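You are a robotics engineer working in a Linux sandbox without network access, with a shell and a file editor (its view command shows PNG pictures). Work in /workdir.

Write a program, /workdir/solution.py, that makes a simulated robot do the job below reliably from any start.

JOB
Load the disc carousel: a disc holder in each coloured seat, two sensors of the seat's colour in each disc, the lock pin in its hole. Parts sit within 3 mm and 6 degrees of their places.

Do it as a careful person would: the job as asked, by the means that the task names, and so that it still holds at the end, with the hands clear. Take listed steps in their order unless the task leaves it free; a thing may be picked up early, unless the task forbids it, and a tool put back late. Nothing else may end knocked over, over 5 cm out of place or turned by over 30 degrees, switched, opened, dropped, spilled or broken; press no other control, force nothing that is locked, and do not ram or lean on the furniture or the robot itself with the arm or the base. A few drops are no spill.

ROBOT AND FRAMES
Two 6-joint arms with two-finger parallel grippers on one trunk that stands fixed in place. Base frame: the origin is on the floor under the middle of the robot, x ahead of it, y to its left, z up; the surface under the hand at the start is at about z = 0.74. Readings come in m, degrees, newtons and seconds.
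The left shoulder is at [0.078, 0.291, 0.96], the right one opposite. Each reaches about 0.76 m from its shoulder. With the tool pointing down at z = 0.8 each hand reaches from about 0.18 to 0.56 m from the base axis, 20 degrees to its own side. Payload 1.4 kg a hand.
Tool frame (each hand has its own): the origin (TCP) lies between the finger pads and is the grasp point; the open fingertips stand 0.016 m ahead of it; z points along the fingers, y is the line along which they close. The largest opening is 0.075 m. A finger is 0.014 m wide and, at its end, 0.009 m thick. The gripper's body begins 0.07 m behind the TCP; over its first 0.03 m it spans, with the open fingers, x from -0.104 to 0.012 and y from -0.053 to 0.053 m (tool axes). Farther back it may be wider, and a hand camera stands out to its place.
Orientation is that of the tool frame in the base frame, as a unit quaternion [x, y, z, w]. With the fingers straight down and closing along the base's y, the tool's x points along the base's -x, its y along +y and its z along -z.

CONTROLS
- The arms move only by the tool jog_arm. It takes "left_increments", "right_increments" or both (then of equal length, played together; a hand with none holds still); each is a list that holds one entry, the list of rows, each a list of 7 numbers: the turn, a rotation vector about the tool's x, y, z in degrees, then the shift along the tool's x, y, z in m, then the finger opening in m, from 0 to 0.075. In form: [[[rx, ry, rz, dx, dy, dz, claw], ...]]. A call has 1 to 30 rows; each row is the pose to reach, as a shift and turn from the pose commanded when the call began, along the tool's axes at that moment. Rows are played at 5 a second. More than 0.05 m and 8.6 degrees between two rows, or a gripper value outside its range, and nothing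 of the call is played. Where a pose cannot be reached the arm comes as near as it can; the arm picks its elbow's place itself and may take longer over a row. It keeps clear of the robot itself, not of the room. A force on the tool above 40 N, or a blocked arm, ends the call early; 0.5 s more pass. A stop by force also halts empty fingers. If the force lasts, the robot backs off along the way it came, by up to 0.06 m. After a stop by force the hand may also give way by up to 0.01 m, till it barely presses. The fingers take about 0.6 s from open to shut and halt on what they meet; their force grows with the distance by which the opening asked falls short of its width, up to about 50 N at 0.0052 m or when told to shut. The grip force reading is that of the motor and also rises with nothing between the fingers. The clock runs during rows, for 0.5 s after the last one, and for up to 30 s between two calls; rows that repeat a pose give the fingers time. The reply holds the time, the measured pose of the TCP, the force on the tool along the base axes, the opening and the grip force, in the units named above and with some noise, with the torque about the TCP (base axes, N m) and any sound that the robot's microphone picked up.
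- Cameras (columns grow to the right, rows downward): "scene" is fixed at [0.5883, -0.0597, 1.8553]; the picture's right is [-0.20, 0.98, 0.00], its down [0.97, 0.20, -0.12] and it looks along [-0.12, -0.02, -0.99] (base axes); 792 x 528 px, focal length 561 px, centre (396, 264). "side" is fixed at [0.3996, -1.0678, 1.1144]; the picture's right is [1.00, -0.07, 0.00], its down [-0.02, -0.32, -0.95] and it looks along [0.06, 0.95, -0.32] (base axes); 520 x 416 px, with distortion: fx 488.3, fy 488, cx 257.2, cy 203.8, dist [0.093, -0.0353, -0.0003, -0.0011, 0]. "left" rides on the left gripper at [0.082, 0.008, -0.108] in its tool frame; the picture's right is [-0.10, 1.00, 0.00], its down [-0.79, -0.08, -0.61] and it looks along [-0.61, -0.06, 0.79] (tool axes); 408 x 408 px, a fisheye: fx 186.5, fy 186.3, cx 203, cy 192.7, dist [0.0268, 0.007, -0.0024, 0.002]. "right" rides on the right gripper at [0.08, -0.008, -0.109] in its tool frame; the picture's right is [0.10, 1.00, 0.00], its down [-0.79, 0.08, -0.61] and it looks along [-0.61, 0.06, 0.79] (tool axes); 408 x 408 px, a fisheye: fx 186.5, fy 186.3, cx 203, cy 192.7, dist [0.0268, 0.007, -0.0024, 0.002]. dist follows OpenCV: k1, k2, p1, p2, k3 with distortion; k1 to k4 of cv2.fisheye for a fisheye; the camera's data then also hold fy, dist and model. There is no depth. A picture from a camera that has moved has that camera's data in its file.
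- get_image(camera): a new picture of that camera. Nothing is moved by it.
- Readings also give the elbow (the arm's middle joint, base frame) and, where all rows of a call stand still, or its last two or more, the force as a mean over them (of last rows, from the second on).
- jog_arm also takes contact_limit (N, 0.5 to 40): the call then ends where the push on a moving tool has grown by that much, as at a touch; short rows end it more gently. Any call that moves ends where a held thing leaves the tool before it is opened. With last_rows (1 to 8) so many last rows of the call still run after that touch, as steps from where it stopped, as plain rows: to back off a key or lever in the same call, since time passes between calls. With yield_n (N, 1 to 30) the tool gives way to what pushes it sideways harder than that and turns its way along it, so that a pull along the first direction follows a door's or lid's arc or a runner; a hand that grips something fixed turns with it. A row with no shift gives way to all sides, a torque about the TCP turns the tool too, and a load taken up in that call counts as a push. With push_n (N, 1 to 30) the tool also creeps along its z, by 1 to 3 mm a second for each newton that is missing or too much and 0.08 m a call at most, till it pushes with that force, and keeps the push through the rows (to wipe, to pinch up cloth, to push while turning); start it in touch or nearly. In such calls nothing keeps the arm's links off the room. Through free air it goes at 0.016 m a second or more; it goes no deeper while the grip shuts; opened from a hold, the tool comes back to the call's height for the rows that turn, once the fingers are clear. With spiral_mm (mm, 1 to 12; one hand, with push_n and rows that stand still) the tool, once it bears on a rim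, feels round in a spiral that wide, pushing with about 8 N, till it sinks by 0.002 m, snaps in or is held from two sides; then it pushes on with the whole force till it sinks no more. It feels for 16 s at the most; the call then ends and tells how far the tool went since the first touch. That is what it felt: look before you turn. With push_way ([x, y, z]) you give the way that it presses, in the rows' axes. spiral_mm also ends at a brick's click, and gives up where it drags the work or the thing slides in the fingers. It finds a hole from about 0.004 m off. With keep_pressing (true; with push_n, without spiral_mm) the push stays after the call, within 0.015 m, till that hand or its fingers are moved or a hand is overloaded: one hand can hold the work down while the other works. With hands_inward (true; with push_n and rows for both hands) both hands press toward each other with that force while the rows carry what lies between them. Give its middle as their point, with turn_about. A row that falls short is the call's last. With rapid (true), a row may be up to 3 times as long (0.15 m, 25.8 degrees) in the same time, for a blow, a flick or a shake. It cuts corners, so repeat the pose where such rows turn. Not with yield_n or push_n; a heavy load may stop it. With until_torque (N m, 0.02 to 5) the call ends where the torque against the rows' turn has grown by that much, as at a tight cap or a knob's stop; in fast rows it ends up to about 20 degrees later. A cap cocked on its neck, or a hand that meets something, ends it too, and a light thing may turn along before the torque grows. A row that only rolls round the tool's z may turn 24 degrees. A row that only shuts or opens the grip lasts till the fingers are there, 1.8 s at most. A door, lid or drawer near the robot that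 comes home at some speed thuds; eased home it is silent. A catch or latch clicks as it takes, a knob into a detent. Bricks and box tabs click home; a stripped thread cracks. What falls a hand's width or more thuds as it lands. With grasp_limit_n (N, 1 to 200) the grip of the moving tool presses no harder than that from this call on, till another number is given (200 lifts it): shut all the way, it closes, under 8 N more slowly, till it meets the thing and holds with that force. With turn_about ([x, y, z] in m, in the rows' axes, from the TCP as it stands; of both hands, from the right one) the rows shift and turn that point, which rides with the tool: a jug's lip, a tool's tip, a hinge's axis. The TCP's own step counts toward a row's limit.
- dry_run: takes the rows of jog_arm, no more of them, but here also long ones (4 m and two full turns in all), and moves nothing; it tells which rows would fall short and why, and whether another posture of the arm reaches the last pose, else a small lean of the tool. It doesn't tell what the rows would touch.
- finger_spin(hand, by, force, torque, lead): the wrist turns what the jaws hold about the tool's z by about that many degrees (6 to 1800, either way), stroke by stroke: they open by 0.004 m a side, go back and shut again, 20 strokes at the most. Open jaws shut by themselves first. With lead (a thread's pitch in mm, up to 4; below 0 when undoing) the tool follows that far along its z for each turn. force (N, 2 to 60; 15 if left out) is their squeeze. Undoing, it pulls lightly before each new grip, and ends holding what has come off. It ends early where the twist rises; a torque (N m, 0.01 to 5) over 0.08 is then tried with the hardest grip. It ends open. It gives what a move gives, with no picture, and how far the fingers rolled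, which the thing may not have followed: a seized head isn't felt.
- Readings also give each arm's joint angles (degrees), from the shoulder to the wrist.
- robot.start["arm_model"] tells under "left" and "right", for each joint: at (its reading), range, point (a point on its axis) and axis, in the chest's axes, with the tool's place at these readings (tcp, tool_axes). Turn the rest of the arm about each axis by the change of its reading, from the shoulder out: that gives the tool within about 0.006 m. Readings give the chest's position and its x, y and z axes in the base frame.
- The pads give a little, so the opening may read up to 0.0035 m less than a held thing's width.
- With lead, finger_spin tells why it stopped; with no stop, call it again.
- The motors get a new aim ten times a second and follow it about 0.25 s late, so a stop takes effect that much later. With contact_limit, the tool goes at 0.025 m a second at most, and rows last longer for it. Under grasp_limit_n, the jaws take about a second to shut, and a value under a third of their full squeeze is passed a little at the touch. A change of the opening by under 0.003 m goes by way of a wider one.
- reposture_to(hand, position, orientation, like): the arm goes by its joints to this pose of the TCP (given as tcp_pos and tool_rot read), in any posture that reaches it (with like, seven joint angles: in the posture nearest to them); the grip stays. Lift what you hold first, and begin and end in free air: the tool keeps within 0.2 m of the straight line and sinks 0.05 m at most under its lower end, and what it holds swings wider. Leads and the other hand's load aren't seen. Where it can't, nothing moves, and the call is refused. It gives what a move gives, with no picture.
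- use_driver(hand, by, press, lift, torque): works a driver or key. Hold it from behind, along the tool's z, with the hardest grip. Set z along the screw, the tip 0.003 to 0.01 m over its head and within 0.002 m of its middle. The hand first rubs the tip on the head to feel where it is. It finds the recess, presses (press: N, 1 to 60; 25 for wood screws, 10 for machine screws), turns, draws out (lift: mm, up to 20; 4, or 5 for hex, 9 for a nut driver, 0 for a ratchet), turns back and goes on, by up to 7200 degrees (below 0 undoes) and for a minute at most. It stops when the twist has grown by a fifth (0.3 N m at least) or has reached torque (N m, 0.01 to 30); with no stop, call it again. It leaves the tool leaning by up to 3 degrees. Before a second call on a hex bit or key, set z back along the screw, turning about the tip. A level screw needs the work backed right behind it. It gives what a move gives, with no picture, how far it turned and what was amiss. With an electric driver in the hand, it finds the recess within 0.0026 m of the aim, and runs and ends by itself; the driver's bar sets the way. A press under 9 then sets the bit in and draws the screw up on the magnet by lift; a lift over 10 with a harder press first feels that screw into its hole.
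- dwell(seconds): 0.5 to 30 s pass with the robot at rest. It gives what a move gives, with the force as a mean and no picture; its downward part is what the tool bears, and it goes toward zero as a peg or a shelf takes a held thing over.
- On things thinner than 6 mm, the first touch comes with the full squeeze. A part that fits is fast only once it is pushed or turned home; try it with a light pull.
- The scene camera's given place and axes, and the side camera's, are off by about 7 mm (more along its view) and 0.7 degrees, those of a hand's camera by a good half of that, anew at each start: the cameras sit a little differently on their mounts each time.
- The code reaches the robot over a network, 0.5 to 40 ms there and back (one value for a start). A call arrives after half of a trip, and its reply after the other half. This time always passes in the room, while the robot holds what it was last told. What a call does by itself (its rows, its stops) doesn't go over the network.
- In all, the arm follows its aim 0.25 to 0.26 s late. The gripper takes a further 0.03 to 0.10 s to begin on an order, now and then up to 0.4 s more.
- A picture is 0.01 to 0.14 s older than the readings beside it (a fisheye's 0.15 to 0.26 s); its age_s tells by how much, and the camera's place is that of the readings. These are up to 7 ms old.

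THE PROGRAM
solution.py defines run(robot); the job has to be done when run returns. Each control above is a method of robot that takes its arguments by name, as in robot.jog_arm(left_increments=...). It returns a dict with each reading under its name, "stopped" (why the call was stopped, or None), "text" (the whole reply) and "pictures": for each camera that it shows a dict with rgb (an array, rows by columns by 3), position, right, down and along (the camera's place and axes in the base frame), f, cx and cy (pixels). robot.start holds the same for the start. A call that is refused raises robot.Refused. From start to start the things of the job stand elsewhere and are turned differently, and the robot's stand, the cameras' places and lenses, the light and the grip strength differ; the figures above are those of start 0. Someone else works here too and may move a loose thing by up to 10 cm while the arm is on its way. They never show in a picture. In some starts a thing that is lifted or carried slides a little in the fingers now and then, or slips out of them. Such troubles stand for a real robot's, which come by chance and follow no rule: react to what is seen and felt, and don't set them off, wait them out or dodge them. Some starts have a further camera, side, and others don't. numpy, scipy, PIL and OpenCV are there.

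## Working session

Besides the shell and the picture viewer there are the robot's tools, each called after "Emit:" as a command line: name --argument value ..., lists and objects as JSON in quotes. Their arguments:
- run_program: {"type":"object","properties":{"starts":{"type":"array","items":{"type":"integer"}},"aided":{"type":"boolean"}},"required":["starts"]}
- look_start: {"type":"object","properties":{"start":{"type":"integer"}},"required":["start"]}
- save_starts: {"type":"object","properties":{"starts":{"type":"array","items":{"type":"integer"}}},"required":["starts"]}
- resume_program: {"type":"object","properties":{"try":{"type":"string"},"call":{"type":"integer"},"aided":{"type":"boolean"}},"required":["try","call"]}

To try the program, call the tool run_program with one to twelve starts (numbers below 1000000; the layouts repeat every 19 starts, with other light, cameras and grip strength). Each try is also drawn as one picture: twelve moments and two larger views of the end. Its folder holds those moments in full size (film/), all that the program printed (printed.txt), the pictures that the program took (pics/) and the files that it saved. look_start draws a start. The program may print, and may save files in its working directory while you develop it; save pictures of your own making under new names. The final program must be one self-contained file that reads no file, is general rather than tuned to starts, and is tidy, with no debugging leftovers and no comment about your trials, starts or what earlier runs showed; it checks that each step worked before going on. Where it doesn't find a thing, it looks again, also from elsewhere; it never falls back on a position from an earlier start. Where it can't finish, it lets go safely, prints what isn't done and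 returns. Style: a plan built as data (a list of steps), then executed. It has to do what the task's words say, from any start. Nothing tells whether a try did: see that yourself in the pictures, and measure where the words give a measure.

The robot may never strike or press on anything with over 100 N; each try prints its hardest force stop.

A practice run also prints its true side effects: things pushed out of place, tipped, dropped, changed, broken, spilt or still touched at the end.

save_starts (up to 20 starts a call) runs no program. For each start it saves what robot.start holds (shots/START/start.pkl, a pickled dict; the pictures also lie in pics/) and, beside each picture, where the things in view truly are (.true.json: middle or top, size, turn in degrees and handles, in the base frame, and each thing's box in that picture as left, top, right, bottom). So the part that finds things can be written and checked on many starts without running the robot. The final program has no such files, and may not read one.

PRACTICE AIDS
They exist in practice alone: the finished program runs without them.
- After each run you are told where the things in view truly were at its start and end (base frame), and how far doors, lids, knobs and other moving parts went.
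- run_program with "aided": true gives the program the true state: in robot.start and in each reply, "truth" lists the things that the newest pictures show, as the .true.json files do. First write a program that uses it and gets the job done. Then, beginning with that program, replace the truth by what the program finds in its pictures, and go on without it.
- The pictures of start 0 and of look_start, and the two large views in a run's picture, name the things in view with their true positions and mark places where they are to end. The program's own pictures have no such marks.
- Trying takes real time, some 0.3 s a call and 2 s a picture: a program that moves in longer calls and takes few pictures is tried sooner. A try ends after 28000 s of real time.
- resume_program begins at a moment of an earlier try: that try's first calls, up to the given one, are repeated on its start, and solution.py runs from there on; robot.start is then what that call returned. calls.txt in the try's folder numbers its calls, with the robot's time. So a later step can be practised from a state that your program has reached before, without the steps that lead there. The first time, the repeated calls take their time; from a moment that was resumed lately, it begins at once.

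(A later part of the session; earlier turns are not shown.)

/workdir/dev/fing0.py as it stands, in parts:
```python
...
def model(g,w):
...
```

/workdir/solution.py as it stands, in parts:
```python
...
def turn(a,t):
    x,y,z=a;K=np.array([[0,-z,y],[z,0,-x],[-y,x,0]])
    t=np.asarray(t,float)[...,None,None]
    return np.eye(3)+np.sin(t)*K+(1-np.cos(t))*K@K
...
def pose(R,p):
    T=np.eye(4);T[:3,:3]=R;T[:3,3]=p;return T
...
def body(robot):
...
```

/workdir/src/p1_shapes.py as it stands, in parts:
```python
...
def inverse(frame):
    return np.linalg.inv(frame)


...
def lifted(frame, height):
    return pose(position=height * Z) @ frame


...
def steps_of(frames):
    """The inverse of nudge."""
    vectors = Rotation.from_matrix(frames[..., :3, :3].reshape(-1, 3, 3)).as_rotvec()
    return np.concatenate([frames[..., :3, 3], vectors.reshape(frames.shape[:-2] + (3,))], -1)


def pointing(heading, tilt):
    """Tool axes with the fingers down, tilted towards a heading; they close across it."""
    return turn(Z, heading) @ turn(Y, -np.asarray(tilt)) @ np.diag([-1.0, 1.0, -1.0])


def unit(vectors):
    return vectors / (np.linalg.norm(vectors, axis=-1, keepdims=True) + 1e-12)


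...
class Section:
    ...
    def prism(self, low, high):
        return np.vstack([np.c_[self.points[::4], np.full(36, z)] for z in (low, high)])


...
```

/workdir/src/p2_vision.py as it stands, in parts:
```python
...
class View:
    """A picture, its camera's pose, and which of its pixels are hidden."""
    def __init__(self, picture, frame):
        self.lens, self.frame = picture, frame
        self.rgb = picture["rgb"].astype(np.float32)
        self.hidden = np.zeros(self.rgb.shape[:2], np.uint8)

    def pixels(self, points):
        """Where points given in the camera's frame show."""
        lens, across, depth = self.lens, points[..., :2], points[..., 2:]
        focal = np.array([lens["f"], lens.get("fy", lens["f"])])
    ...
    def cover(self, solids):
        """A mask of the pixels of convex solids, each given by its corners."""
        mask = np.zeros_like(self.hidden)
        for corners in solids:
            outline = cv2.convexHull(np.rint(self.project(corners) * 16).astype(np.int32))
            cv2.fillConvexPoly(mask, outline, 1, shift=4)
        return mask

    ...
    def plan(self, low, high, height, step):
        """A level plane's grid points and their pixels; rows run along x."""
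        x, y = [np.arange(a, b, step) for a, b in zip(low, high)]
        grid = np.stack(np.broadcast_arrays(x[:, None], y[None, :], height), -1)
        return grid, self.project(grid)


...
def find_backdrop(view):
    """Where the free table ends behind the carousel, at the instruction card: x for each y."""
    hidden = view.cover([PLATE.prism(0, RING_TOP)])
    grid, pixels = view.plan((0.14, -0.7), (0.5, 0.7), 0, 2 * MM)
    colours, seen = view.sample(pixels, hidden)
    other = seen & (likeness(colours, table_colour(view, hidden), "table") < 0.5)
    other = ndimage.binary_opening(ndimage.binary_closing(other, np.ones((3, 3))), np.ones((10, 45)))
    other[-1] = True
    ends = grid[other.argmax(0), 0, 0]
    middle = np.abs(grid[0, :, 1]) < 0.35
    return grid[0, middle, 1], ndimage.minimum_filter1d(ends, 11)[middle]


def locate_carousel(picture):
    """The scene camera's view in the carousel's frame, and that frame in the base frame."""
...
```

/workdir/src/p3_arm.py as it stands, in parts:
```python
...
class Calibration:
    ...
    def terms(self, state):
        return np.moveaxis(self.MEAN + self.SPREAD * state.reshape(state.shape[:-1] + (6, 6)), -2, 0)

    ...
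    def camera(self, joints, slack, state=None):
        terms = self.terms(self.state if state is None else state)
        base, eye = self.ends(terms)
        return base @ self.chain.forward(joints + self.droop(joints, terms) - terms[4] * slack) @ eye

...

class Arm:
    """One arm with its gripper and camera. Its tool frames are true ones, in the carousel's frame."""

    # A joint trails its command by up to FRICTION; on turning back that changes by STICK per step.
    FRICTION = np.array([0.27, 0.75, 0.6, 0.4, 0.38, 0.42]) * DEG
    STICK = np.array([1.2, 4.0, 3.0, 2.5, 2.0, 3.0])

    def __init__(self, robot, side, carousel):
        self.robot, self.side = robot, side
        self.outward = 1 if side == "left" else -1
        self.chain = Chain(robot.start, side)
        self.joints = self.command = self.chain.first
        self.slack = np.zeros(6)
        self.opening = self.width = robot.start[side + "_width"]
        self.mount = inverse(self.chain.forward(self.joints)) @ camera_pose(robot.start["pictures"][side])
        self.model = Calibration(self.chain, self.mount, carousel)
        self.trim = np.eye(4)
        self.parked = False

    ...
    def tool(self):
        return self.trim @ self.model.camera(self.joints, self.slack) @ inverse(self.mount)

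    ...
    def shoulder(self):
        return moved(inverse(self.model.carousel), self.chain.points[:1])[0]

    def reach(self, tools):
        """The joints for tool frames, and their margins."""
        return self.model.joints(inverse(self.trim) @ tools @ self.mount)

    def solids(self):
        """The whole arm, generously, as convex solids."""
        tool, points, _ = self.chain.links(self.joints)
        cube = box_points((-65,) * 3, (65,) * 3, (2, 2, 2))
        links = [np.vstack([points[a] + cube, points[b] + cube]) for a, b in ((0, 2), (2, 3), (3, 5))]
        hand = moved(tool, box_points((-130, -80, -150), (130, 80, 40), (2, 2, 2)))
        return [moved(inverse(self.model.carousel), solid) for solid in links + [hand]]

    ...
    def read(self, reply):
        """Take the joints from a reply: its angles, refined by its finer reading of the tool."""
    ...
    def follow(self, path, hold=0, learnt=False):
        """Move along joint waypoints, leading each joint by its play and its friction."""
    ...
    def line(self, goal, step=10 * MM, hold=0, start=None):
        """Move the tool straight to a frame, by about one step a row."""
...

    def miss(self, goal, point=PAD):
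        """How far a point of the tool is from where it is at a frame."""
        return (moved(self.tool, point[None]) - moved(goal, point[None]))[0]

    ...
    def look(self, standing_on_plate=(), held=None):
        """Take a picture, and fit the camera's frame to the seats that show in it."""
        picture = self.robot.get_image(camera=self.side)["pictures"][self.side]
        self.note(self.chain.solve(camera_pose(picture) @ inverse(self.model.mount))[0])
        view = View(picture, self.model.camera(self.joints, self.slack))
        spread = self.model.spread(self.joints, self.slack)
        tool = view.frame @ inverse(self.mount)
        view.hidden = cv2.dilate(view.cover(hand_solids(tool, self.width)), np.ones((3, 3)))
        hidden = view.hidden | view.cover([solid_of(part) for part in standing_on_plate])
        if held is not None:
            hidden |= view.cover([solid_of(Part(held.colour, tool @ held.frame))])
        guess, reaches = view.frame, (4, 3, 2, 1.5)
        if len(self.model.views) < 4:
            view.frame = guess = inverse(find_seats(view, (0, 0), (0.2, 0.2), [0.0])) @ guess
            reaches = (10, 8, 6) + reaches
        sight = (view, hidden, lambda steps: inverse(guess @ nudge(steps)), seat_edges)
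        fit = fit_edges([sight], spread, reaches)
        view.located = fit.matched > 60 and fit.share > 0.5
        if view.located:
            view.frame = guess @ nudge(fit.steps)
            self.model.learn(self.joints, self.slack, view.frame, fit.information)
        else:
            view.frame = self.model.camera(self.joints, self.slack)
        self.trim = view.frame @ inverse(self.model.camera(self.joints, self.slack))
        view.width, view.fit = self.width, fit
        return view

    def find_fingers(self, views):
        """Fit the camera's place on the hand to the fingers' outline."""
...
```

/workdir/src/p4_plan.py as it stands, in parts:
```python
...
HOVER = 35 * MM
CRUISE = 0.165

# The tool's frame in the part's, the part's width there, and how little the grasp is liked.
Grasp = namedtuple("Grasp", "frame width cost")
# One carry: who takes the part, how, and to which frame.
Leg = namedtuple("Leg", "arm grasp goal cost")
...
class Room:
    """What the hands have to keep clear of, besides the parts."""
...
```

View /workdir/tmp/a.png

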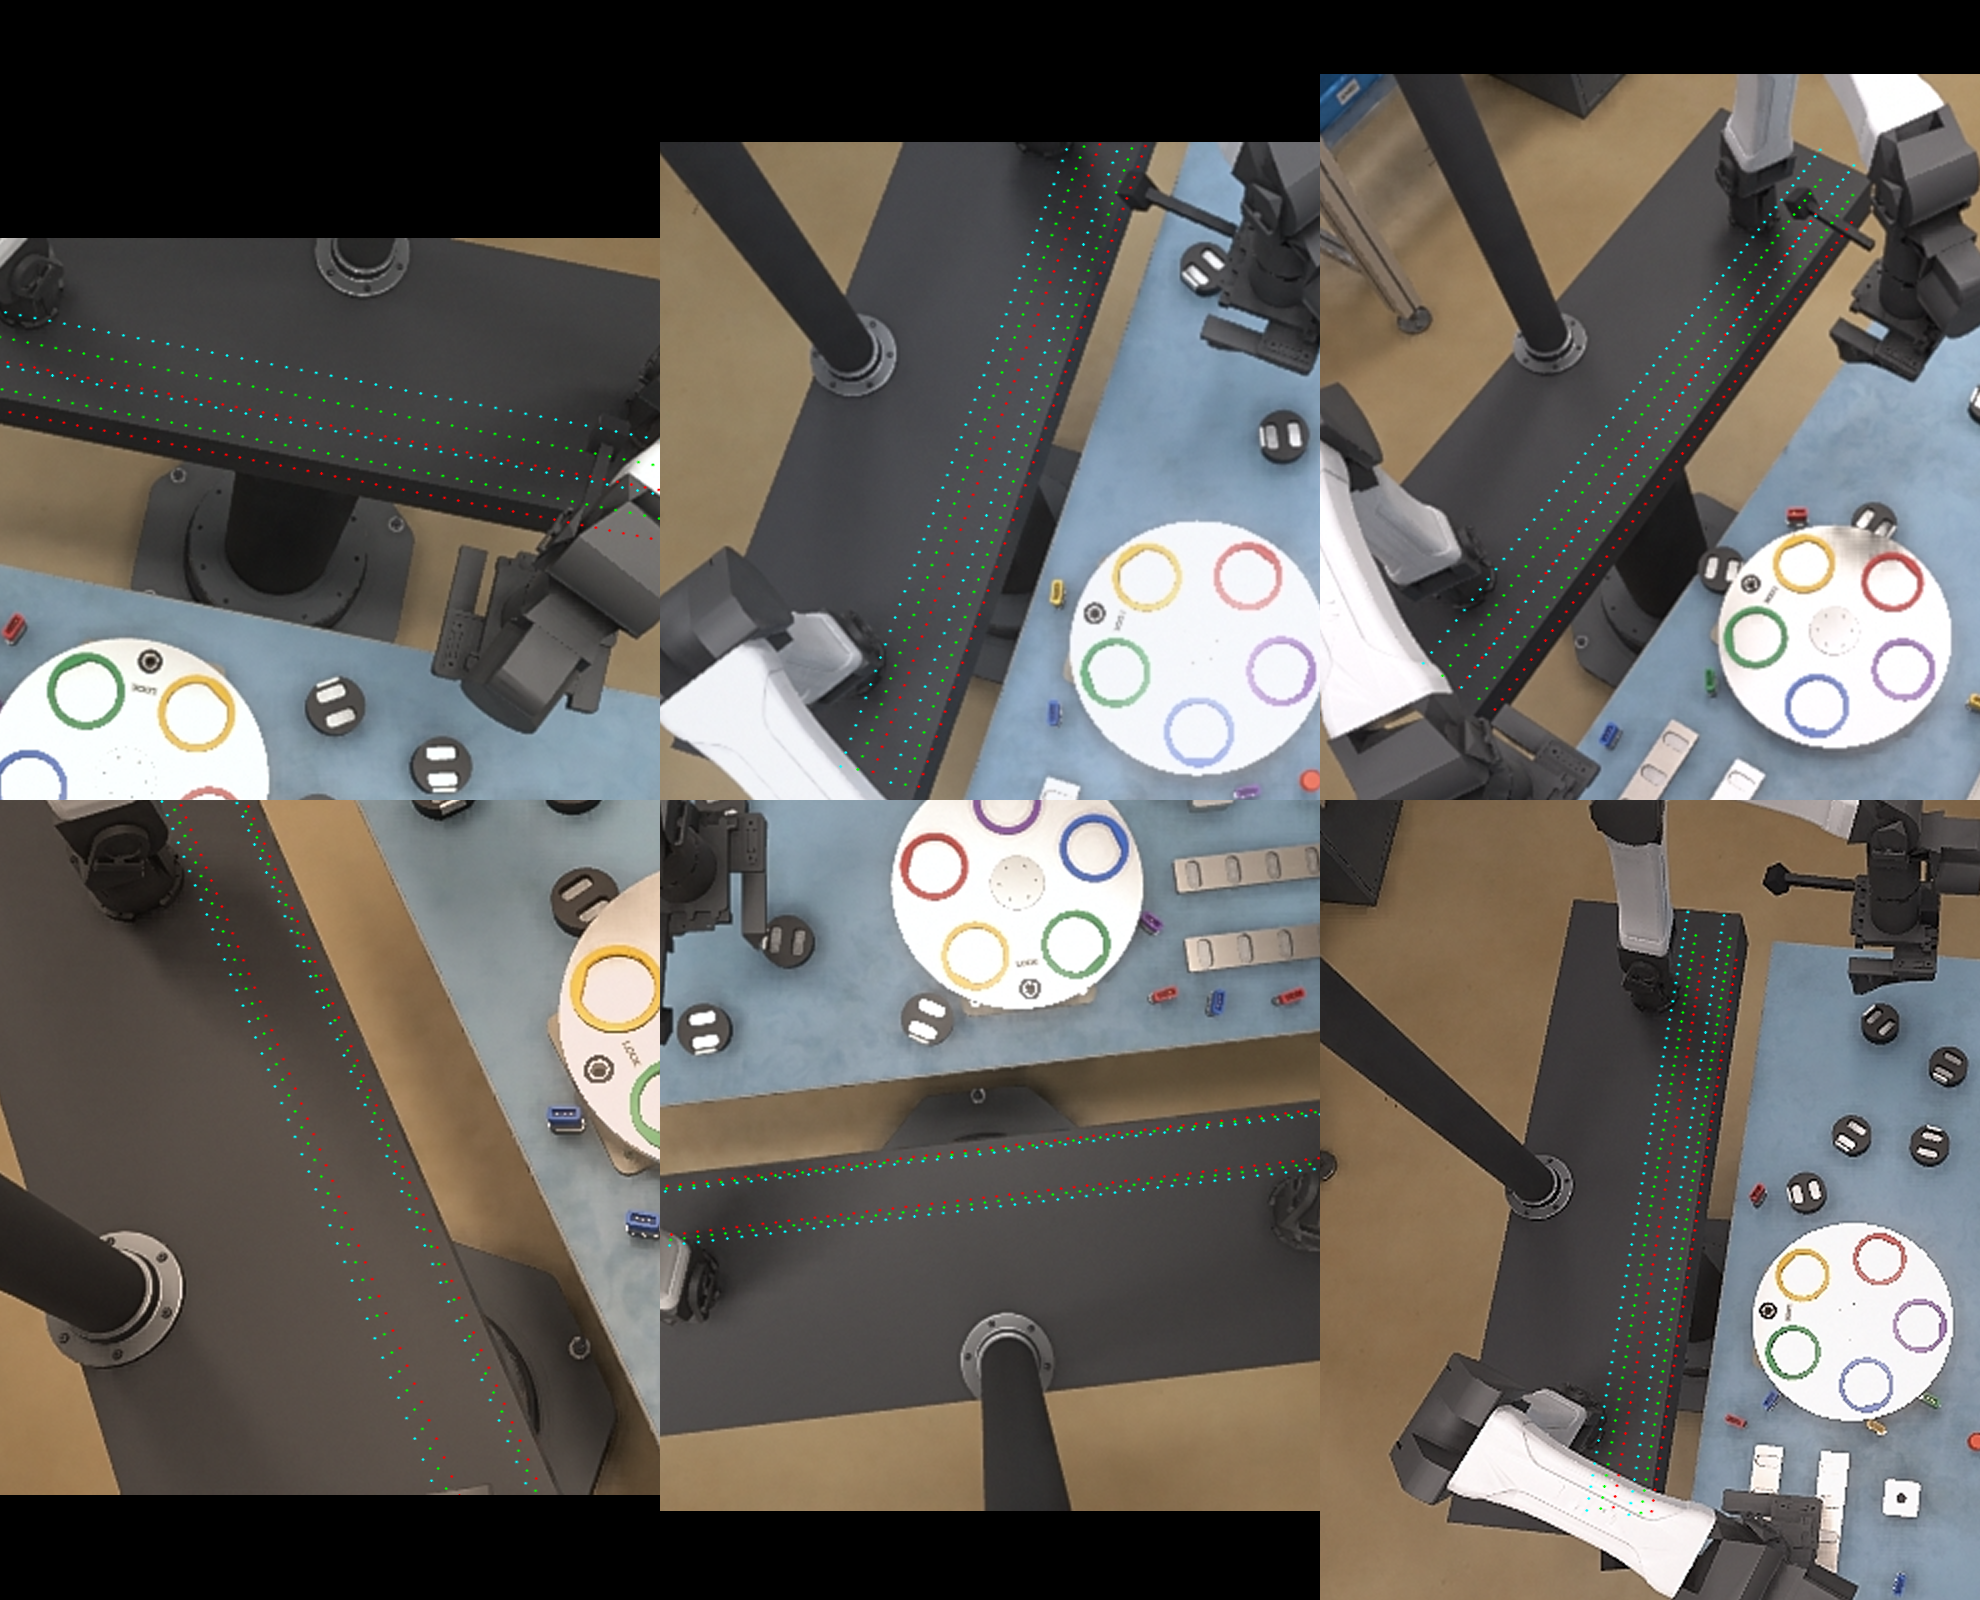

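View /workdir/tmp/b.png

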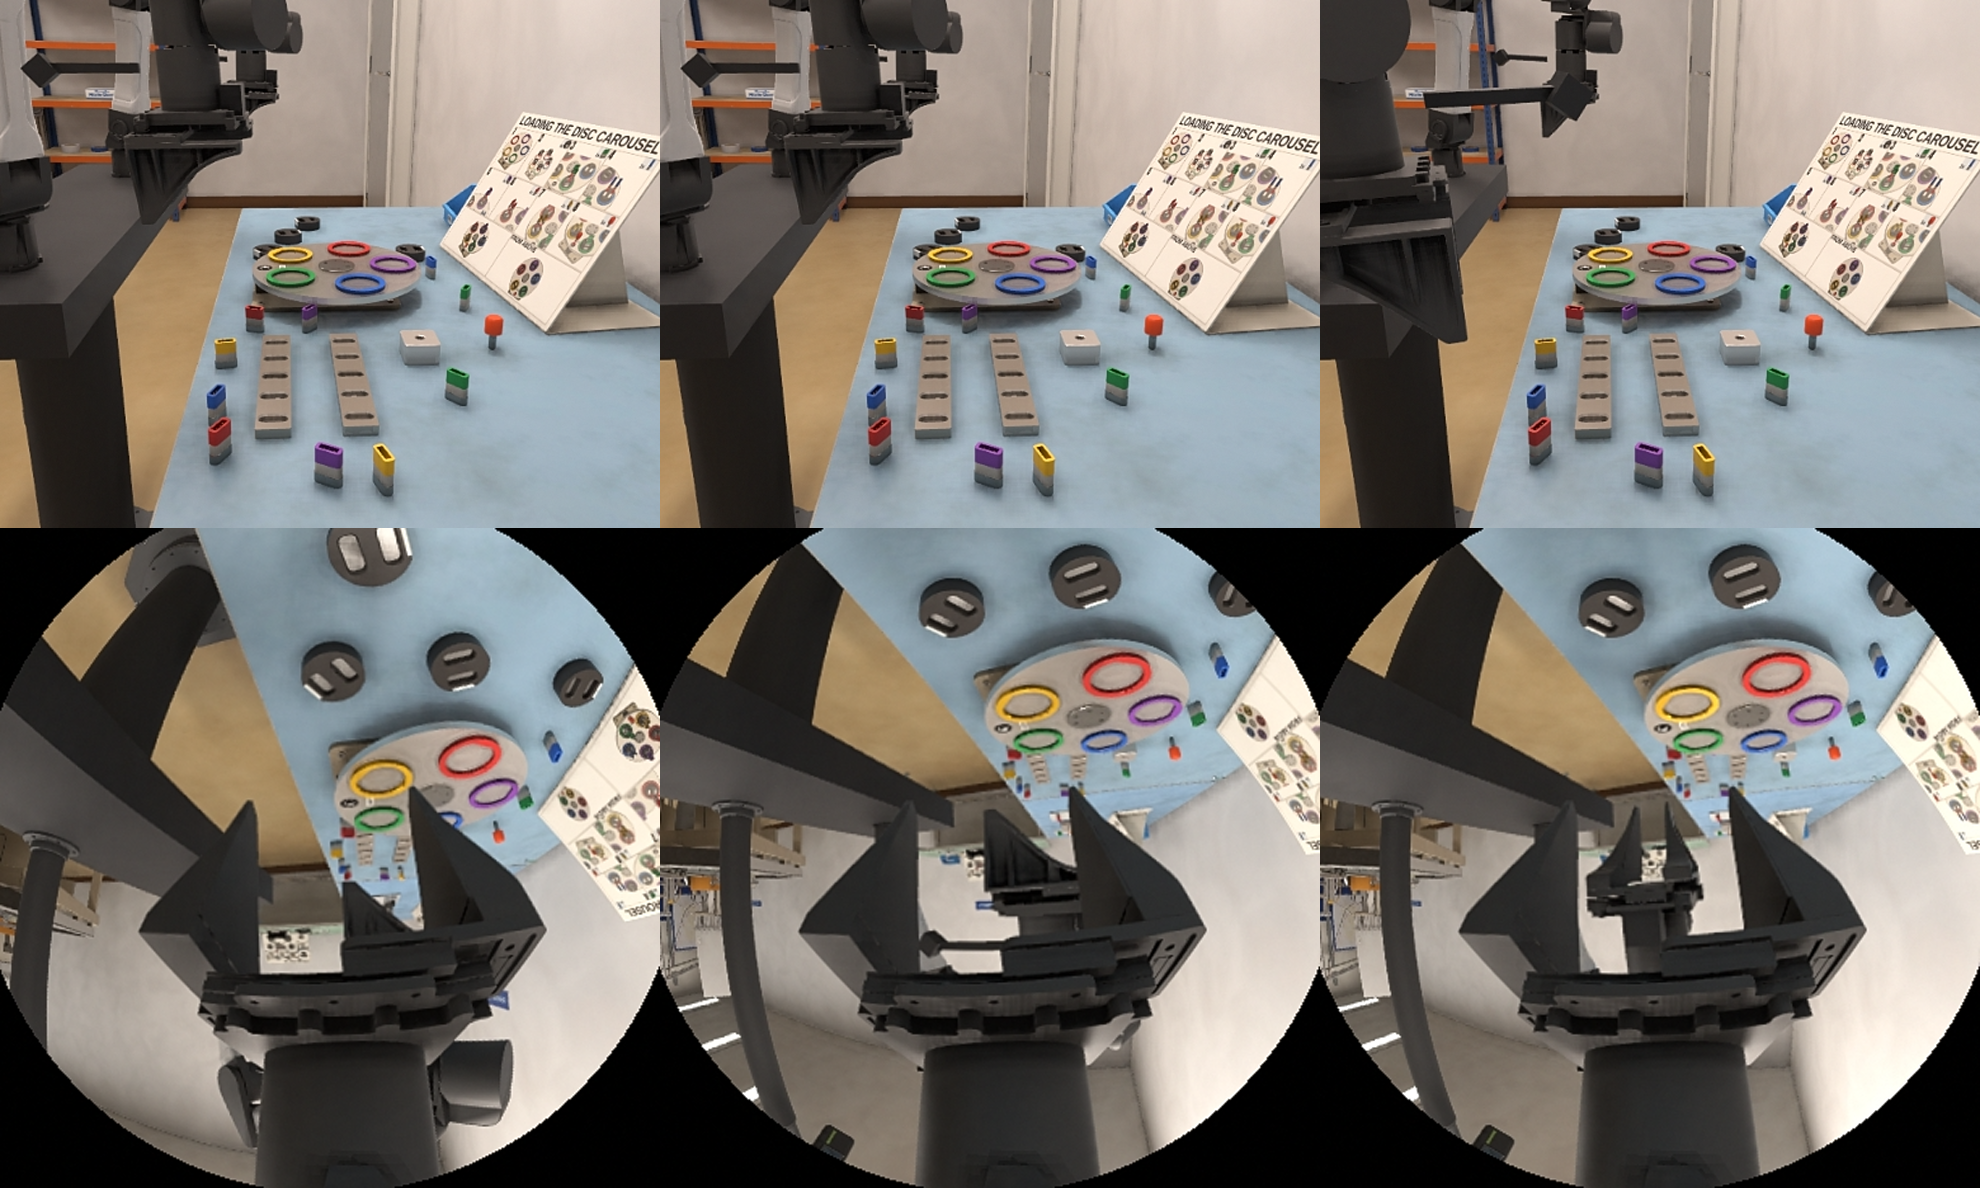

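```bash
cd /workdir; python3 - <<'E'
import pickle,numpy as np
for s in (0,3):
  p=pickle.load(open(f'shots/{s}/start.pkl','rb'))['pictures']['left'];im=p['rgb'].max(-1)
  y,x=np.nonzero(im<4);r=np.hypot(x-p['cx'],y-p['cy']);print(np.percentile(r,[0,0.1,1,5]),im[0,0])
  y,x=np.nonzero(im>30);r=np.hypot(x-p['cx'],y-p['cy']);print(r.max())
E
cd src; python3 - <<'E'
def sub(f,a,b):
    s=open(f).read();assert a in s,a;open(f,'w').write(s.replace(a,b))
sub('p2_vision.py','''        self.hidden = np.zeros(self.rgb.shape[:2], np.uint8)
''','''        self.hidden = np.zeros(self.rgb.shape[:2], np.uint8)
        if picture.get("model") == "fisheye":
            rows, columns = np.indices(self.hidden.shape)
            self.hidden[np.hypot(columns - picture["cx"], rows - picture["cy"]) > 1.1 * picture["f"]] = 1
''')
sub('p2_vision.py','''    hidden = view.cover([PLATE.prism(0, RING_TOP)])
    grid, pixels = view.plan((0.14''','''    hidden = view.hidden | view.cover([PLATE.prism(0, RING_TOP)])
    grid, pixels = view.plan((0.14''')
sub('p3_arm.py','''        view.hidden = cv2.dilate(''','''        view.hidden |= cv2.dilate(''')
sub('p3_arm.py','''    def miss(self, goal''','''    def within_reach(self, tool, pull=0.0):
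        """The frame itself or, tilted or drawn towards the shoulder, the nearest that can be reached."""
        outward = unit((tool[:3, 3] - self.shoulder) * (1, 1, 0))
        tilts, pulls = [grid.ravel() for grid in np.meshgrid(np.arange(-24, 31) * DEG, np.linspace(0, pull, 21))]
        frames = pose(turn(np.cross(outward, Z), tilts) @ tool[:3, :3], tool[:3, 3] - pulls[:, None] * outward)
        lack = np.maximum(2 * DEG - self.reach(frames)[1], 0)
        return frames[np.argmin(np.abs(tilts) + 5 * pulls + 20 * lack)]

    def travel(self, goal, hold=1):
        """Rise, swing over everything and come down to a frame."""
        def upright(frame):
            rise = max(CRUISE - frame[2, 3], 0)
            heights = np.linspace(0, rise, 1 + int(np.ceil(rise / (25 * MM))))[1:]
            return [frame] + [self.within_reach(lifted(frame, height), height / 4) for height in heights]

        up, down = self.reach(np.array(upright(self.tool)))[0], self.reach(np.array(upright(goal)))[0]
        count = int(np.abs(down[-1] - up[-1]).max() / (20 * DEG)) + 2
        over = []
        for joints in np.linspace(up[-1], down[-1], count + 1)[1:-1]:
            frame = self.model.camera(joints, np.zeros(6)) @ inverse(self.mount)
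            over.append(self.reach(self.within_reach(lifted(frame, max(CRUISE - frame[2, 3], 0)), 0.05))[0])
        self.parked = False
        self.follow([*up[1:], up[-1], *over, down[-1], *down[::-1]], hold)

    def station(self, position, turned=0.0, tilt=0.0):
        """A frame to look or wait from, near a position, turned from the shoulder's bearing."""
        offset = (position - self.shoulder)[:2]
        bearing, distance = np.arctan2(offset[1], offset[0]), np.linalg.norm(offset)
        place = self.shoulder[:2] + offset * np.clip(distance, 0.28, 0.58) / distance
        return self.within_reach(pose(pointing(bearing + turned, tilt), (*place, position[2])), 0.15)

    def park(self):
        if not self.parked:
            aside = self.model.carousel[:3, :3].T @ (0.12, 0.26 * self.outward, 0)
            self.travel(self.station(self.shoulder * (1, 1, 0) + aside + 0.23 * Z), hold=0)
            self.parked = True

    def miss(self, goal''')
sub('p4_plan.py','CRUISE = 0.165\n','')
sub('p3_arm.py','''class Arm:
''','''CRUISE = 0.165


class Arm:
''')
E
cat > p5_job.py <<'E'
# ---------------------------------------------------------------- the job

# Places to look from: x, y towards the arm's own side, z; turn to that side, tilt; opening.
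SURVEY = [((-0.10, 0.08, 0.21), 0, 0, 75), ((-0.09, -0.04, 0.17), 65, 5, 75), ((0.0, 0.0, 0.17), 0, 30, 45),
          ((0.0, 0.10, 0.17), -70, 5, 15), ((0.10, 0.22, 0.17), -85, 15, 75),
          ((-0.06, 0.38, 0.19), -95, 0, 75), ((-0.08, 0.36, 0.21), 0, 0, 75)]
TABLE_AREA = ((-0.21, -0.62), (0.30, 0.62))


class Job:
    def __init__(self, robot):
        self.robot, self.parts = robot, []
        view, self.carousel = locate_carousel(robot.start["pictures"]["scene"])
        self.scene_frame = view.frame
        self.arms = [Arm(robot, side, self.carousel) for side in ("left", "right")]

    def scene_view(self):
        view = View(self.robot.get_image(camera="scene")["pictures"]["scene"], self.scene_frame)
        view.hidden |= view.cover([solid for arm in self.arms for solid in arm.solids()])
        return view

    def survey(self):
        for arm in self.arms:
            arm.park()
        scene = self.scene_view()
        self.room = Room(self.carousel, find_backdrop(scene))
        self.views = [scene]
        for arm in self.arms:
            views = []
            for (x, y, z), turned, tilt, opening in SURVEY:
                arm.opening = opening * MM
                arm.travel(arm.station(np.array([x, y * arm.outward, z]), turned * arm.outward * DEG, tilt * DEG))
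                views.append(arm.look())
            arm.find_fingers(views)
            arm.park()
            self.views += views


E
cd ..; cat > dev/wrap.py <<'E'
import pickle, time, traceback
np.set_printoptions(precision=4,suppress=True,linewidth=200)
LOG=[];NOTES=[]
class Logged:
    def __init__(s,robot): s.r=robot;s.start=robot.start;s.Refused=robot.Refused
    def __getattr__(s,name):
        def call(**kw):
            t=time.time();r=getattr(s.r,name)(**kw);LOG.append((name,kw,r,time.time()-t));return r
        return call
_send=Arm.send
def send(s,commands,**kw):
    q0,c0=s.joints,s.command
    try: return _send(s,commands,**kw)
    finally: NOTES.append(('send',len(LOG),s.side,dict(q0=q0,c0=c0,cmds=np.array(commands),q=s.joints,slack=s.slack,tool=s.tool,opening=s.opening,width=s.width)))
Arm.send=send
_look=Arm.look
def look(s,*a,**kw):
    before=s.model.camera(s.joints,s.slack)
    v=_look(s,*a,**kw)
    NOTES.append(('look',len(LOG),s.side,dict(frame=v.frame,located=v.located,fit=tuple(v.fit),q=s.joints,slack=s.slack,width=s.width,mount=s.mount,state=s.model.state,before=before,hidden=np.packbits(v.hidden))))
    return v
Arm.look=look
def logged(body):
    def run(robot):
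        LOG.append(('start',{},robot.start,0));t=time.time()
        try: body(Logged(robot))
        except Exception: traceback.print_exc()
        finally:
            pickle.dump((LOG,NOTES),open('log.pkl','wb'));print('real',round(time.time()-t),'in calls',round(sum(l[3] for l in LOG)),'calls',len(LOG))
    return run
E
cat > dev/e5.py <<'E'
@logged
def run(robot):
    job=Job(robot);job.survey()
    for k,i,sd,d in NOTES:
        if k=='look':
            e=steps_of(inverse(d['before'])@d['frame']);print(sd[0],d['located'],d['fit'][2],round(d['fit'][3],2),(e[:3]*1000).round(1),(e[3:]/DEG).round(2))
    for a in job.arms:
        t=a.model.terms(a.model.state);print((t[0,:3]*1000).round(1),(t[0,3:]/DEG).round(2),(t[1:5]/DEG).round(2).tolist(),'eye',(t[5,:3]*1000).round(1),(t[5,3:]/DEG).round(2),'fing',(steps_of(inverse(a.model.mount)@a.mount)*([1000]*3+[57.3]*3)).round(2))
    for a in job.arms:
        for (x,y,z),tn,tl in (((-0.08,0.03,0.09),0,10),((0.0,0.10,0.09),-60,20),((-0.06,0.2,0.10),-70,0)):
            g=a.station(np.array([x,y*a.outward,z+0.03]),tn*a.outward*DEG,tl*DEG)
            a.travel(g);a.look()
            out=[a.miss(g)]
            for _ in range(3): a.follow([a.reach(g)[0]],learnt=True);out.append(a.miss(g))
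            a.look()
            for d in ((0,0,-0.015),(0.001,0.001,0),(-0.002,-0.002,0),(0,0,0.015)):
                g=pose(position=d)@g;a.line(g,0.005);out.append(a.miss(g))
                for _ in range(2): a.follow([a.reach(g)[0]],learnt=True);out.append(a.miss(g))
                a.look()
            print(a.side[0],(np.linalg.norm(out,axis=1)*1000).round(1))
        a.park()
E
cat > build.sh <<'E'
#!/bin/sh
cd /workdir; cat src/p[0-9]*.py $@ > solution.py; python3 -m py_compile solution.py && rm -rf __pycache__
E
mv build.sh dev/; chmod +x dev/build.sh; dev/build.sh dev/wrap.py dev/e5.py
```

```text
[ 91.14762751 218.87322815 219.24422905 220.47514599] 1
219.11159257328217
[218.99426933 219.31231156 219.77705521 221.02083612] 0
219.55794223848974
```

Emit:
run_program --starts '[0,16,12]'

```text
start 0: the program ran to its end; ended at 1 s after 1 calls; force stops 0; side effects: none; picture: runs/005_start0/film.png
truly, at the start (base frame, m): disc holder middle [0.4, 0.18, 0.75], turned 104.0 degrees; green-top sensor middle [0.673, -0.194, 0.758], turned -121.0 degrees; green-top sensor middle [0.59, -0.457, 0.758], turned 131.0 degrees; disc holder middle [0.365, 0.068, 0.75], turned -58.0 degrees; blue-top sensor middle [0.652, -0.051, 0.758], turned 102.0 degrees; blue-top sensor middle [0.325, -0.481, 0.758], turned 67.0 degrees; disc holder middle [0.447, 0.285, 0.75], turned -76.0 degrees; purple-top sensor middle [0.431, -0.261, 0.758], turned -131.0 degrees; purple-top sensor middle [0.437, -0.589, 0.758], turned -29.0 degrees; disc holder middle [0.635, 0.056, 0.75], turned 93.0 degrees; red-top sensor middle [0.354, -0.26, 0.758], turned -22.0 degrees; red-top sensor middle [0.335, -0.546, 0.758], turned 58.0 degrees; disc holder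 middle [0.482, 0.073, 0.75], turned 17.0 degrees; yellow-top sensor middle [0.486, -0.598, 0.758], turned -72.0 degrees; yellow-top sensor middle [0.324, -0.363, 0.758], turned 8.0 degrees; lock pin middle [0.672, -0.33, 0.763], turned -100.0 degrees
truly, at the end (base frame, m): disc holder middle [0.4, 0.18, 0.75], turned 104.0 degrees; green-top sensor middle [0.673, -0.194, 0.758], turned -121.0 degrees; green-top sensor middle [0.59, -0.457, 0.758], turned 131.0 degrees; disc holder middle [0.365, 0.068, 0.75], turned -58.0 degrees; blue-top sensor middle [0.652, -0.051, 0.758], turned 102.0 degrees; blue-top sensor middle [0.325, -0.481, 0.758], turned 67.0 degrees; disc holder middle [0.447, 0.285, 0.75], turned -76.0 degrees; purple-top sensor middle [0.431, -0.261, 0.758], turned -131.0 degrees; purple-top sensor middle [0.437, -0.589, 0.758], turned -29.0 degrees; disc holder middle [0.635, 0.056, 0.75], turned 93.0 degrees; red-top sensor middle [0.354, -0.26, 0.758], turned -22.0 degrees; red-top sensor middle [0.335, -0.546, 0.758], turned 58.0 degrees; disc holder middle [0.482, 0.073, 0.75], turned 17.0 degrees; yellow-top sensor middle [0.486, -0.598, 0.758], turned -72.0 degrees; yellow-top sensor middle [0.324, -0.363, 0.758], turned 8.0 degrees; lock pin middle [0.672, -0.33, 0.763], turned -100.0 degrees
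Traceback (most recent call last):
  File "solution.py", line 1116, in run
    try: body(Logged(robot))
         ~~~~^^^^^^^^^^^^^^^
  File "solution.py", line 1123, in run
    job=Job(robot);job.survey()
                   ~~~~~~~~~~^^
  File "solution.py", line 1076, in survey
    arm.park()
    ~~~~~~~~^^
  File "solution.py", line 874, in park
    self.travel(self.station(self.shoulder * (1, 1, 0) + aside + 0.23 * Z), hold=0)
    ~~~~~~~~~~~^^^^^^^^^^^^^^^^^^^^^^^^^^^^^^^^^^^^^^^^^^^^^^^^^^^^^^^^^^^^^^^^^^^^
  File "solution.py", line 862, in travel
    self.follow([*up[1:], up[-1], *over, down[-1], *down[::-1]], hold)
    ~~~~~~~~~~~^^^^^^^^^^^^^^^^^^^^^^^^^^^^^^^^^^^^^^^^^^^^^^^^^^^^^^^
  File "solution.py", line 828, in follow
    return self.send(commands + commands[-1:] * hold)
           ~~~~~~~~~^^^^^^^^^^^^^^^^^^^^^^^^^^^^^^^^^
  File "solution.py", line 1103, in send
    try: return _send(s,commands,**kw)
                ~~~~~^^^^^^^^^^^^^^^^^
  File "solution.py", line 807, in send
    reply = self.robot.jog_arm(**{self.side + "_increments": [table.tolist()]}, **options)
  File "solution.py", line 1098, in call
    t=time.time();r=getattr(s.r,name)(**kw);LOG.append((name,kw,r,time.time()-t));return r
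                    ~~~~~~~~~~~~~~~~~^^^^^^
Refused: 0.0751 is not a number from 0 to 0.075
real 1 in calls 0 calls 1

start 16: the program ran to its end; ended at 4 s after 2 calls; force stops 0; side effects: none; picture: runs/005_start16/film.png
truly, at the start (base frame, m): disc holder middle [0.277, 0.177, 0.75], turned -124.0 degrees; green-top sensor middle [0.198, -0.27, 0.758], turned -135.0 degrees; green-top sensor middle [0.395, -0.432, 0.758], turned -178.0 degrees; disc holder middle [0.392, 0.162, 0.75], turned 51.0 degrees; blue-top sensor middle [0.588, -0.354, 0.758], turned -150.0 degrees; blue-top sensor middle [0.372, -0.269, 0.758], turned 150.0 degrees; disc holder middle [0.208, 0.011, 0.75], turned 42.0 degrees; purple-top sensor middle [0.441, -0.5, 0.758], turned -145.0 degrees; purple-top sensor middle [0.508, -0.555, 0.758], turned -104.0 degrees; disc holder middle [0.44, 0.056, 0.75], turned 1.0 degrees; red-top sensor middle [0.188, -0.511, 0.758], turned 97.0 degrees; red-top sensor middle [0.284, -0.341, 0.758], turned 37.0 degrees; disc holder middle [0.288, 0.312, 0.75], turned -3.0 degrees; yellow-top sensor middle [0.171, -0.384, 0.758], turned 64.0 degrees; yellow-top sensor middle [0.434, -0.292, 0.758], turned 13.0 degrees; lock pin middle [0.276, -0.604, 0.763], turned 55.0 degrees
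truly, at the end (base frame, m): disc holder middle [0.277, 0.177, 0.75], turned -124.0 degrees; green-top sensor middle [0.198, -0.27, 0.758], turned -135.0 degrees; green-top sensor middle [0.395, -0.432, 0.758], turned -178.0 degrees; disc holder middle [0.392, 0.162, 0.75], turned 51.0 degrees; blue-top sensor middle [0.588, -0.354, 0.758], turned -150.0 degrees; blue-top sensor middle [0.372, -0.269, 0.758], turned 150.0 degrees; disc holder middle [0.208, 0.011, 0.75], turned 42.0 degrees; purple-top sensor middle [0.441, -0.5, 0.758], turned -145.0 degrees; purple-top sensor middle [0.508, -0.555, 0.758], turned -104.0 degrees; disc holder middle [0.44, 0.056, 0.75], turned 1.0 degrees; red-top sensor middle [0.188, -0.511, 0.758], turned 97.0 degrees; red-top sensor middle [0.284, -0.341, 0.758], turned 37.0 degrees; disc holder middle [0.288, 0.312, 0.75], turned -3.0 degrees; yellow-top sensor middle [0.171, -0.384, 0.758], turned 64.0 degrees; yellow-top sensor middle [0.434, -0.292, 0.758], turned 13.0 degrees; lock pin middle [0.276, -0.604, 0.763], turned 55.0 degrees
Traceback (most recent call last):
  File "solution.py", line 1116, in run
    try: body(Logged(robot))
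         ~~~~^^^^^^^^^^^^^^^
  File "solution.py", line 1123, in run
    job=Job(robot);job.survey()
                   ~~~~~~~~~~^^
  File "solution.py", line 1076, in survey
    arm.park()
    ~~~~~~~~^^
  File "solution.py", line 874, in park
    self.travel(self.station(self.shoulder * (1, 1, 0) + aside + 0.23 * Z), hold=0)
    ~~~~~~~~~~~^^^^^^^^^^^^^^^^^^^^^^^^^^^^^^^^^^^^^^^^^^^^^^^^^^^^^^^^^^^^^^^^^^^^
  File "solution.py", line 862, in travel
    self.follow([*up[1:], up[-1], *over, down[-1], *down[::-1]], hold)
    ~~~~~~~~~~~^^^^^^^^^^^^^^^^^^^^^^^^^^^^^^^^^^^^^^^^^^^^^^^^^^^^^^^
  File "solution.py", line 828, in follow
    return self.send(commands + commands[-1:] * hold)
           ~~~~~~~~~^^^^^^^^^^^^^^^^^^^^^^^^^^^^^^^^^
  File "solution.py", line 1103, in send
    try: return _send(s,commands,**kw)
                ~~~~~^^^^^^^^^^^^^^^^^
  File "solution.py", line 807, in send
    reply = self.robot.jog_arm(**{self.side + "_increments": [table.tolist()]}, **options)
  File "solution.py", line 1098, in call
    t=time.time();r=getattr(s.r,name)(**kw);LOG.append((name,kw,r,time.time()-t));return r
                    ~~~~~~~~~~~~~~~~~^^^^^^
Refused: 0.0753 is not a number from 0 to 0.075
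real 4 in calls 2 calls 2

start 12: the program ran to its end; ended at 4 s after 2 calls; force stops 0; side effects: none; picture: runs/005_start12/film.png
truly, at the start (base frame, m): disc holder middle [0.37, 0.165, 0.75], turned 27.0 degrees; green-top sensor middle [0.566, -0.393, 0.758], turned -25.0 degrees; green-top sensor middle [0.342, -0.348, 0.758], turned -90.0 degrees; disc holder middle [0.432, 0.288, 0.75], turned -117.0 degrees; blue-top sensor middle [0.604, -0.341, 0.758], turned -171.0 degrees; blue-top sensor middle [0.363, -0.464, 0.758], turned -138.0 degrees; disc holder middle [0.516, 0.185, 0.75], turned 74.0 degrees; purple-top sensor middle [0.633, -0.064, 0.758], turned -130.0 degrees; purple-top sensor middle [0.322, -0.275, 0.758], turned 25.0 degrees; disc holder middle [0.621, 0.323, 0.75], turned 159.0 degrees; red-top sensor middle [0.313, 0.02, 0.758], turned 171.0 degrees; red-top sensor middle [0.501, -0.186, 0.758], turned 47.0 degrees; disc holder middle [0.61, 0.111, 0.75], turned -88.0 degrees; yellow-top sensor middle [0.653, -0.251, 0.758], turned -122.0 degrees; yellow-top sensor middle [0.339, -0.156, 0.758], turned 61.0 degrees; lock pin middle [0.488, -0.474, 0.763], turned 96.0 degrees
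truly, at the end (base frame, m): disc holder middle [0.37, 0.165, 0.75], turned 27.0 degrees; green-top sensor middle [0.566, -0.393, 0.758], turned -25.0 degrees; green-top sensor middle [0.342, -0.348, 0.758], turned -90.0 degrees; disc holder middle [0.432, 0.288, 0.75], turned -117.0 degrees; blue-top sensor middle [0.604, -0.341, 0.758], turned -171.0 degrees; blue-top sensor middle [0.363, -0.464, 0.758], turned -138.0 degrees; disc holder middle [0.516, 0.185, 0.75], turned 74.0 degrees; purple-top sensor middle [0.633, -0.064, 0.758], turned -130.0 degrees; purple-top sensor middle [0.322, -0.275, 0.758], turned 25.0 degrees; disc holder middle [0.621, 0.323, 0.75], turned 159.0 degrees; red-top sensor middle [0.313, 0.02, 0.758], turned 171.0 degrees; red-top sensor middle [0.501, -0.186, 0.758], turned 47.0 degrees; disc holder middle [0.61, 0.111, 0.75], turned -88.0 degrees; yellow-top sensor middle [0.653, -0.251, 0.758], turned -122.0 degrees; yellow-top sensor middle [0.339, -0.156, 0.758], turned 61.0 degrees; lock pin middle [0.488, -0.474, 0.763], turned 96.0 degrees
Traceback (most recent call last):
  File "solution.py", line 1116, in run
    try: body(Logged(robot))
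         ~~~~^^^^^^^^^^^^^^^
  File "solution.py", line 1123, in run
    job=Job(robot);job.survey()
                   ~~~~~~~~~~^^
  File "solution.py", line 1076, in survey
    arm.park()
    ~~~~~~~~^^
  File "solution.py", line 874, in park
    self.travel(self.station(self.shoulder * (1, 1, 0) + aside + 0.23 * Z), hold=0)
    ~~~~~~~~~~~^^^^^^^^^^^^^^^^^^^^^^^^^^^^^^^^^^^^^^^^^^^^^^^^^^^^^^^^^^^^^^^^^^^^
  File "solution.py", line 862, in travel
    self.follow([*up[1:], up[-1], *over, down[-1], *down[::-1]], hold)
    ~~~~~~~~~~~^^^^^^^^^^^^^^^^^^^^^^^^^^^^^^^^^^^^^^^^^^^^^^^^^^^^^^^
  File "solution.py", line 828, in follow
    return self.send(commands + commands[-1:] * hold)
           ~~~~~~~~~^^^^^^^^^^^^^^^^^^^^^^^^^^^^^^^^^
  File "solution.py", line 1103, in send
    try: return _send(s,commands,**kw)
                ~~~~~^^^^^^^^^^^^^^^^^
  File "solution.py", line 807, in send
    reply = self.robot.jog_arm(**{self.side + "_increments": [table.tolist()]}, **options)
  File "solution.py", line 1098, in call
    t=time.time();r=getattr(s.r,name)(**kw);LOG.append((name,kw,r,time.time()-t));return r
                    ~~~~~~~~~~~~~~~~~^^^^^^
Refused: 0.0751 is not a number from 0 to 0.075
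real 4 in calls 2 calls 2
```

```bash
cd /workdir; cat > dev/ed.py <<'E'
def sub(f,a,b,n=1):
    f='/workdir/'+(f if '/' in f else [x for x in __import__('glob').glob('src/'+f+'*.py',root_dir='/workdir')][0])
    s=open(f).read();assert s.count(a)>=1,('missing',a);assert n!=1 or s.count(a)==1,('many',a);open(f,'w').write(s.replace(a,b))
def between(f,a,b,new):
    f='/workdir/'+(f if '/' in f else [x for x in __import__('glob').glob('src/'+f+'*.py',root_dir='/workdir')][0])
    s=open(f).read();i=s.index(a);j=s.index(b,i) if b else len(s);open(f,'w').write(s[:i]+new+s[j:])
E
cd dev; python3 - <<'E'
from ed import *
sub('p3','self.opening = self.width = robot.start[side + "_width"]','self.opening, self.width = WIDEST, robot.start[side + "_width"]')
sub('p2','> 1.1 * picture','> 1.16 * picture')
E
cd ..; sed -i 's/except Exception: traceback.print_exc()/except Exception: print(traceback.format_exc(limit=-4))/' dev/wrap.py; dev/build.sh dev/wrap.py dev/e5.py; wc -l src/*
```

```text
  211 src/p1_shapes.py
  383 src/p2_vision.py
  337 src/p3_arm.py
  121 src/p4_plan.py
   38 src/p5_job.py
 1090 total
```

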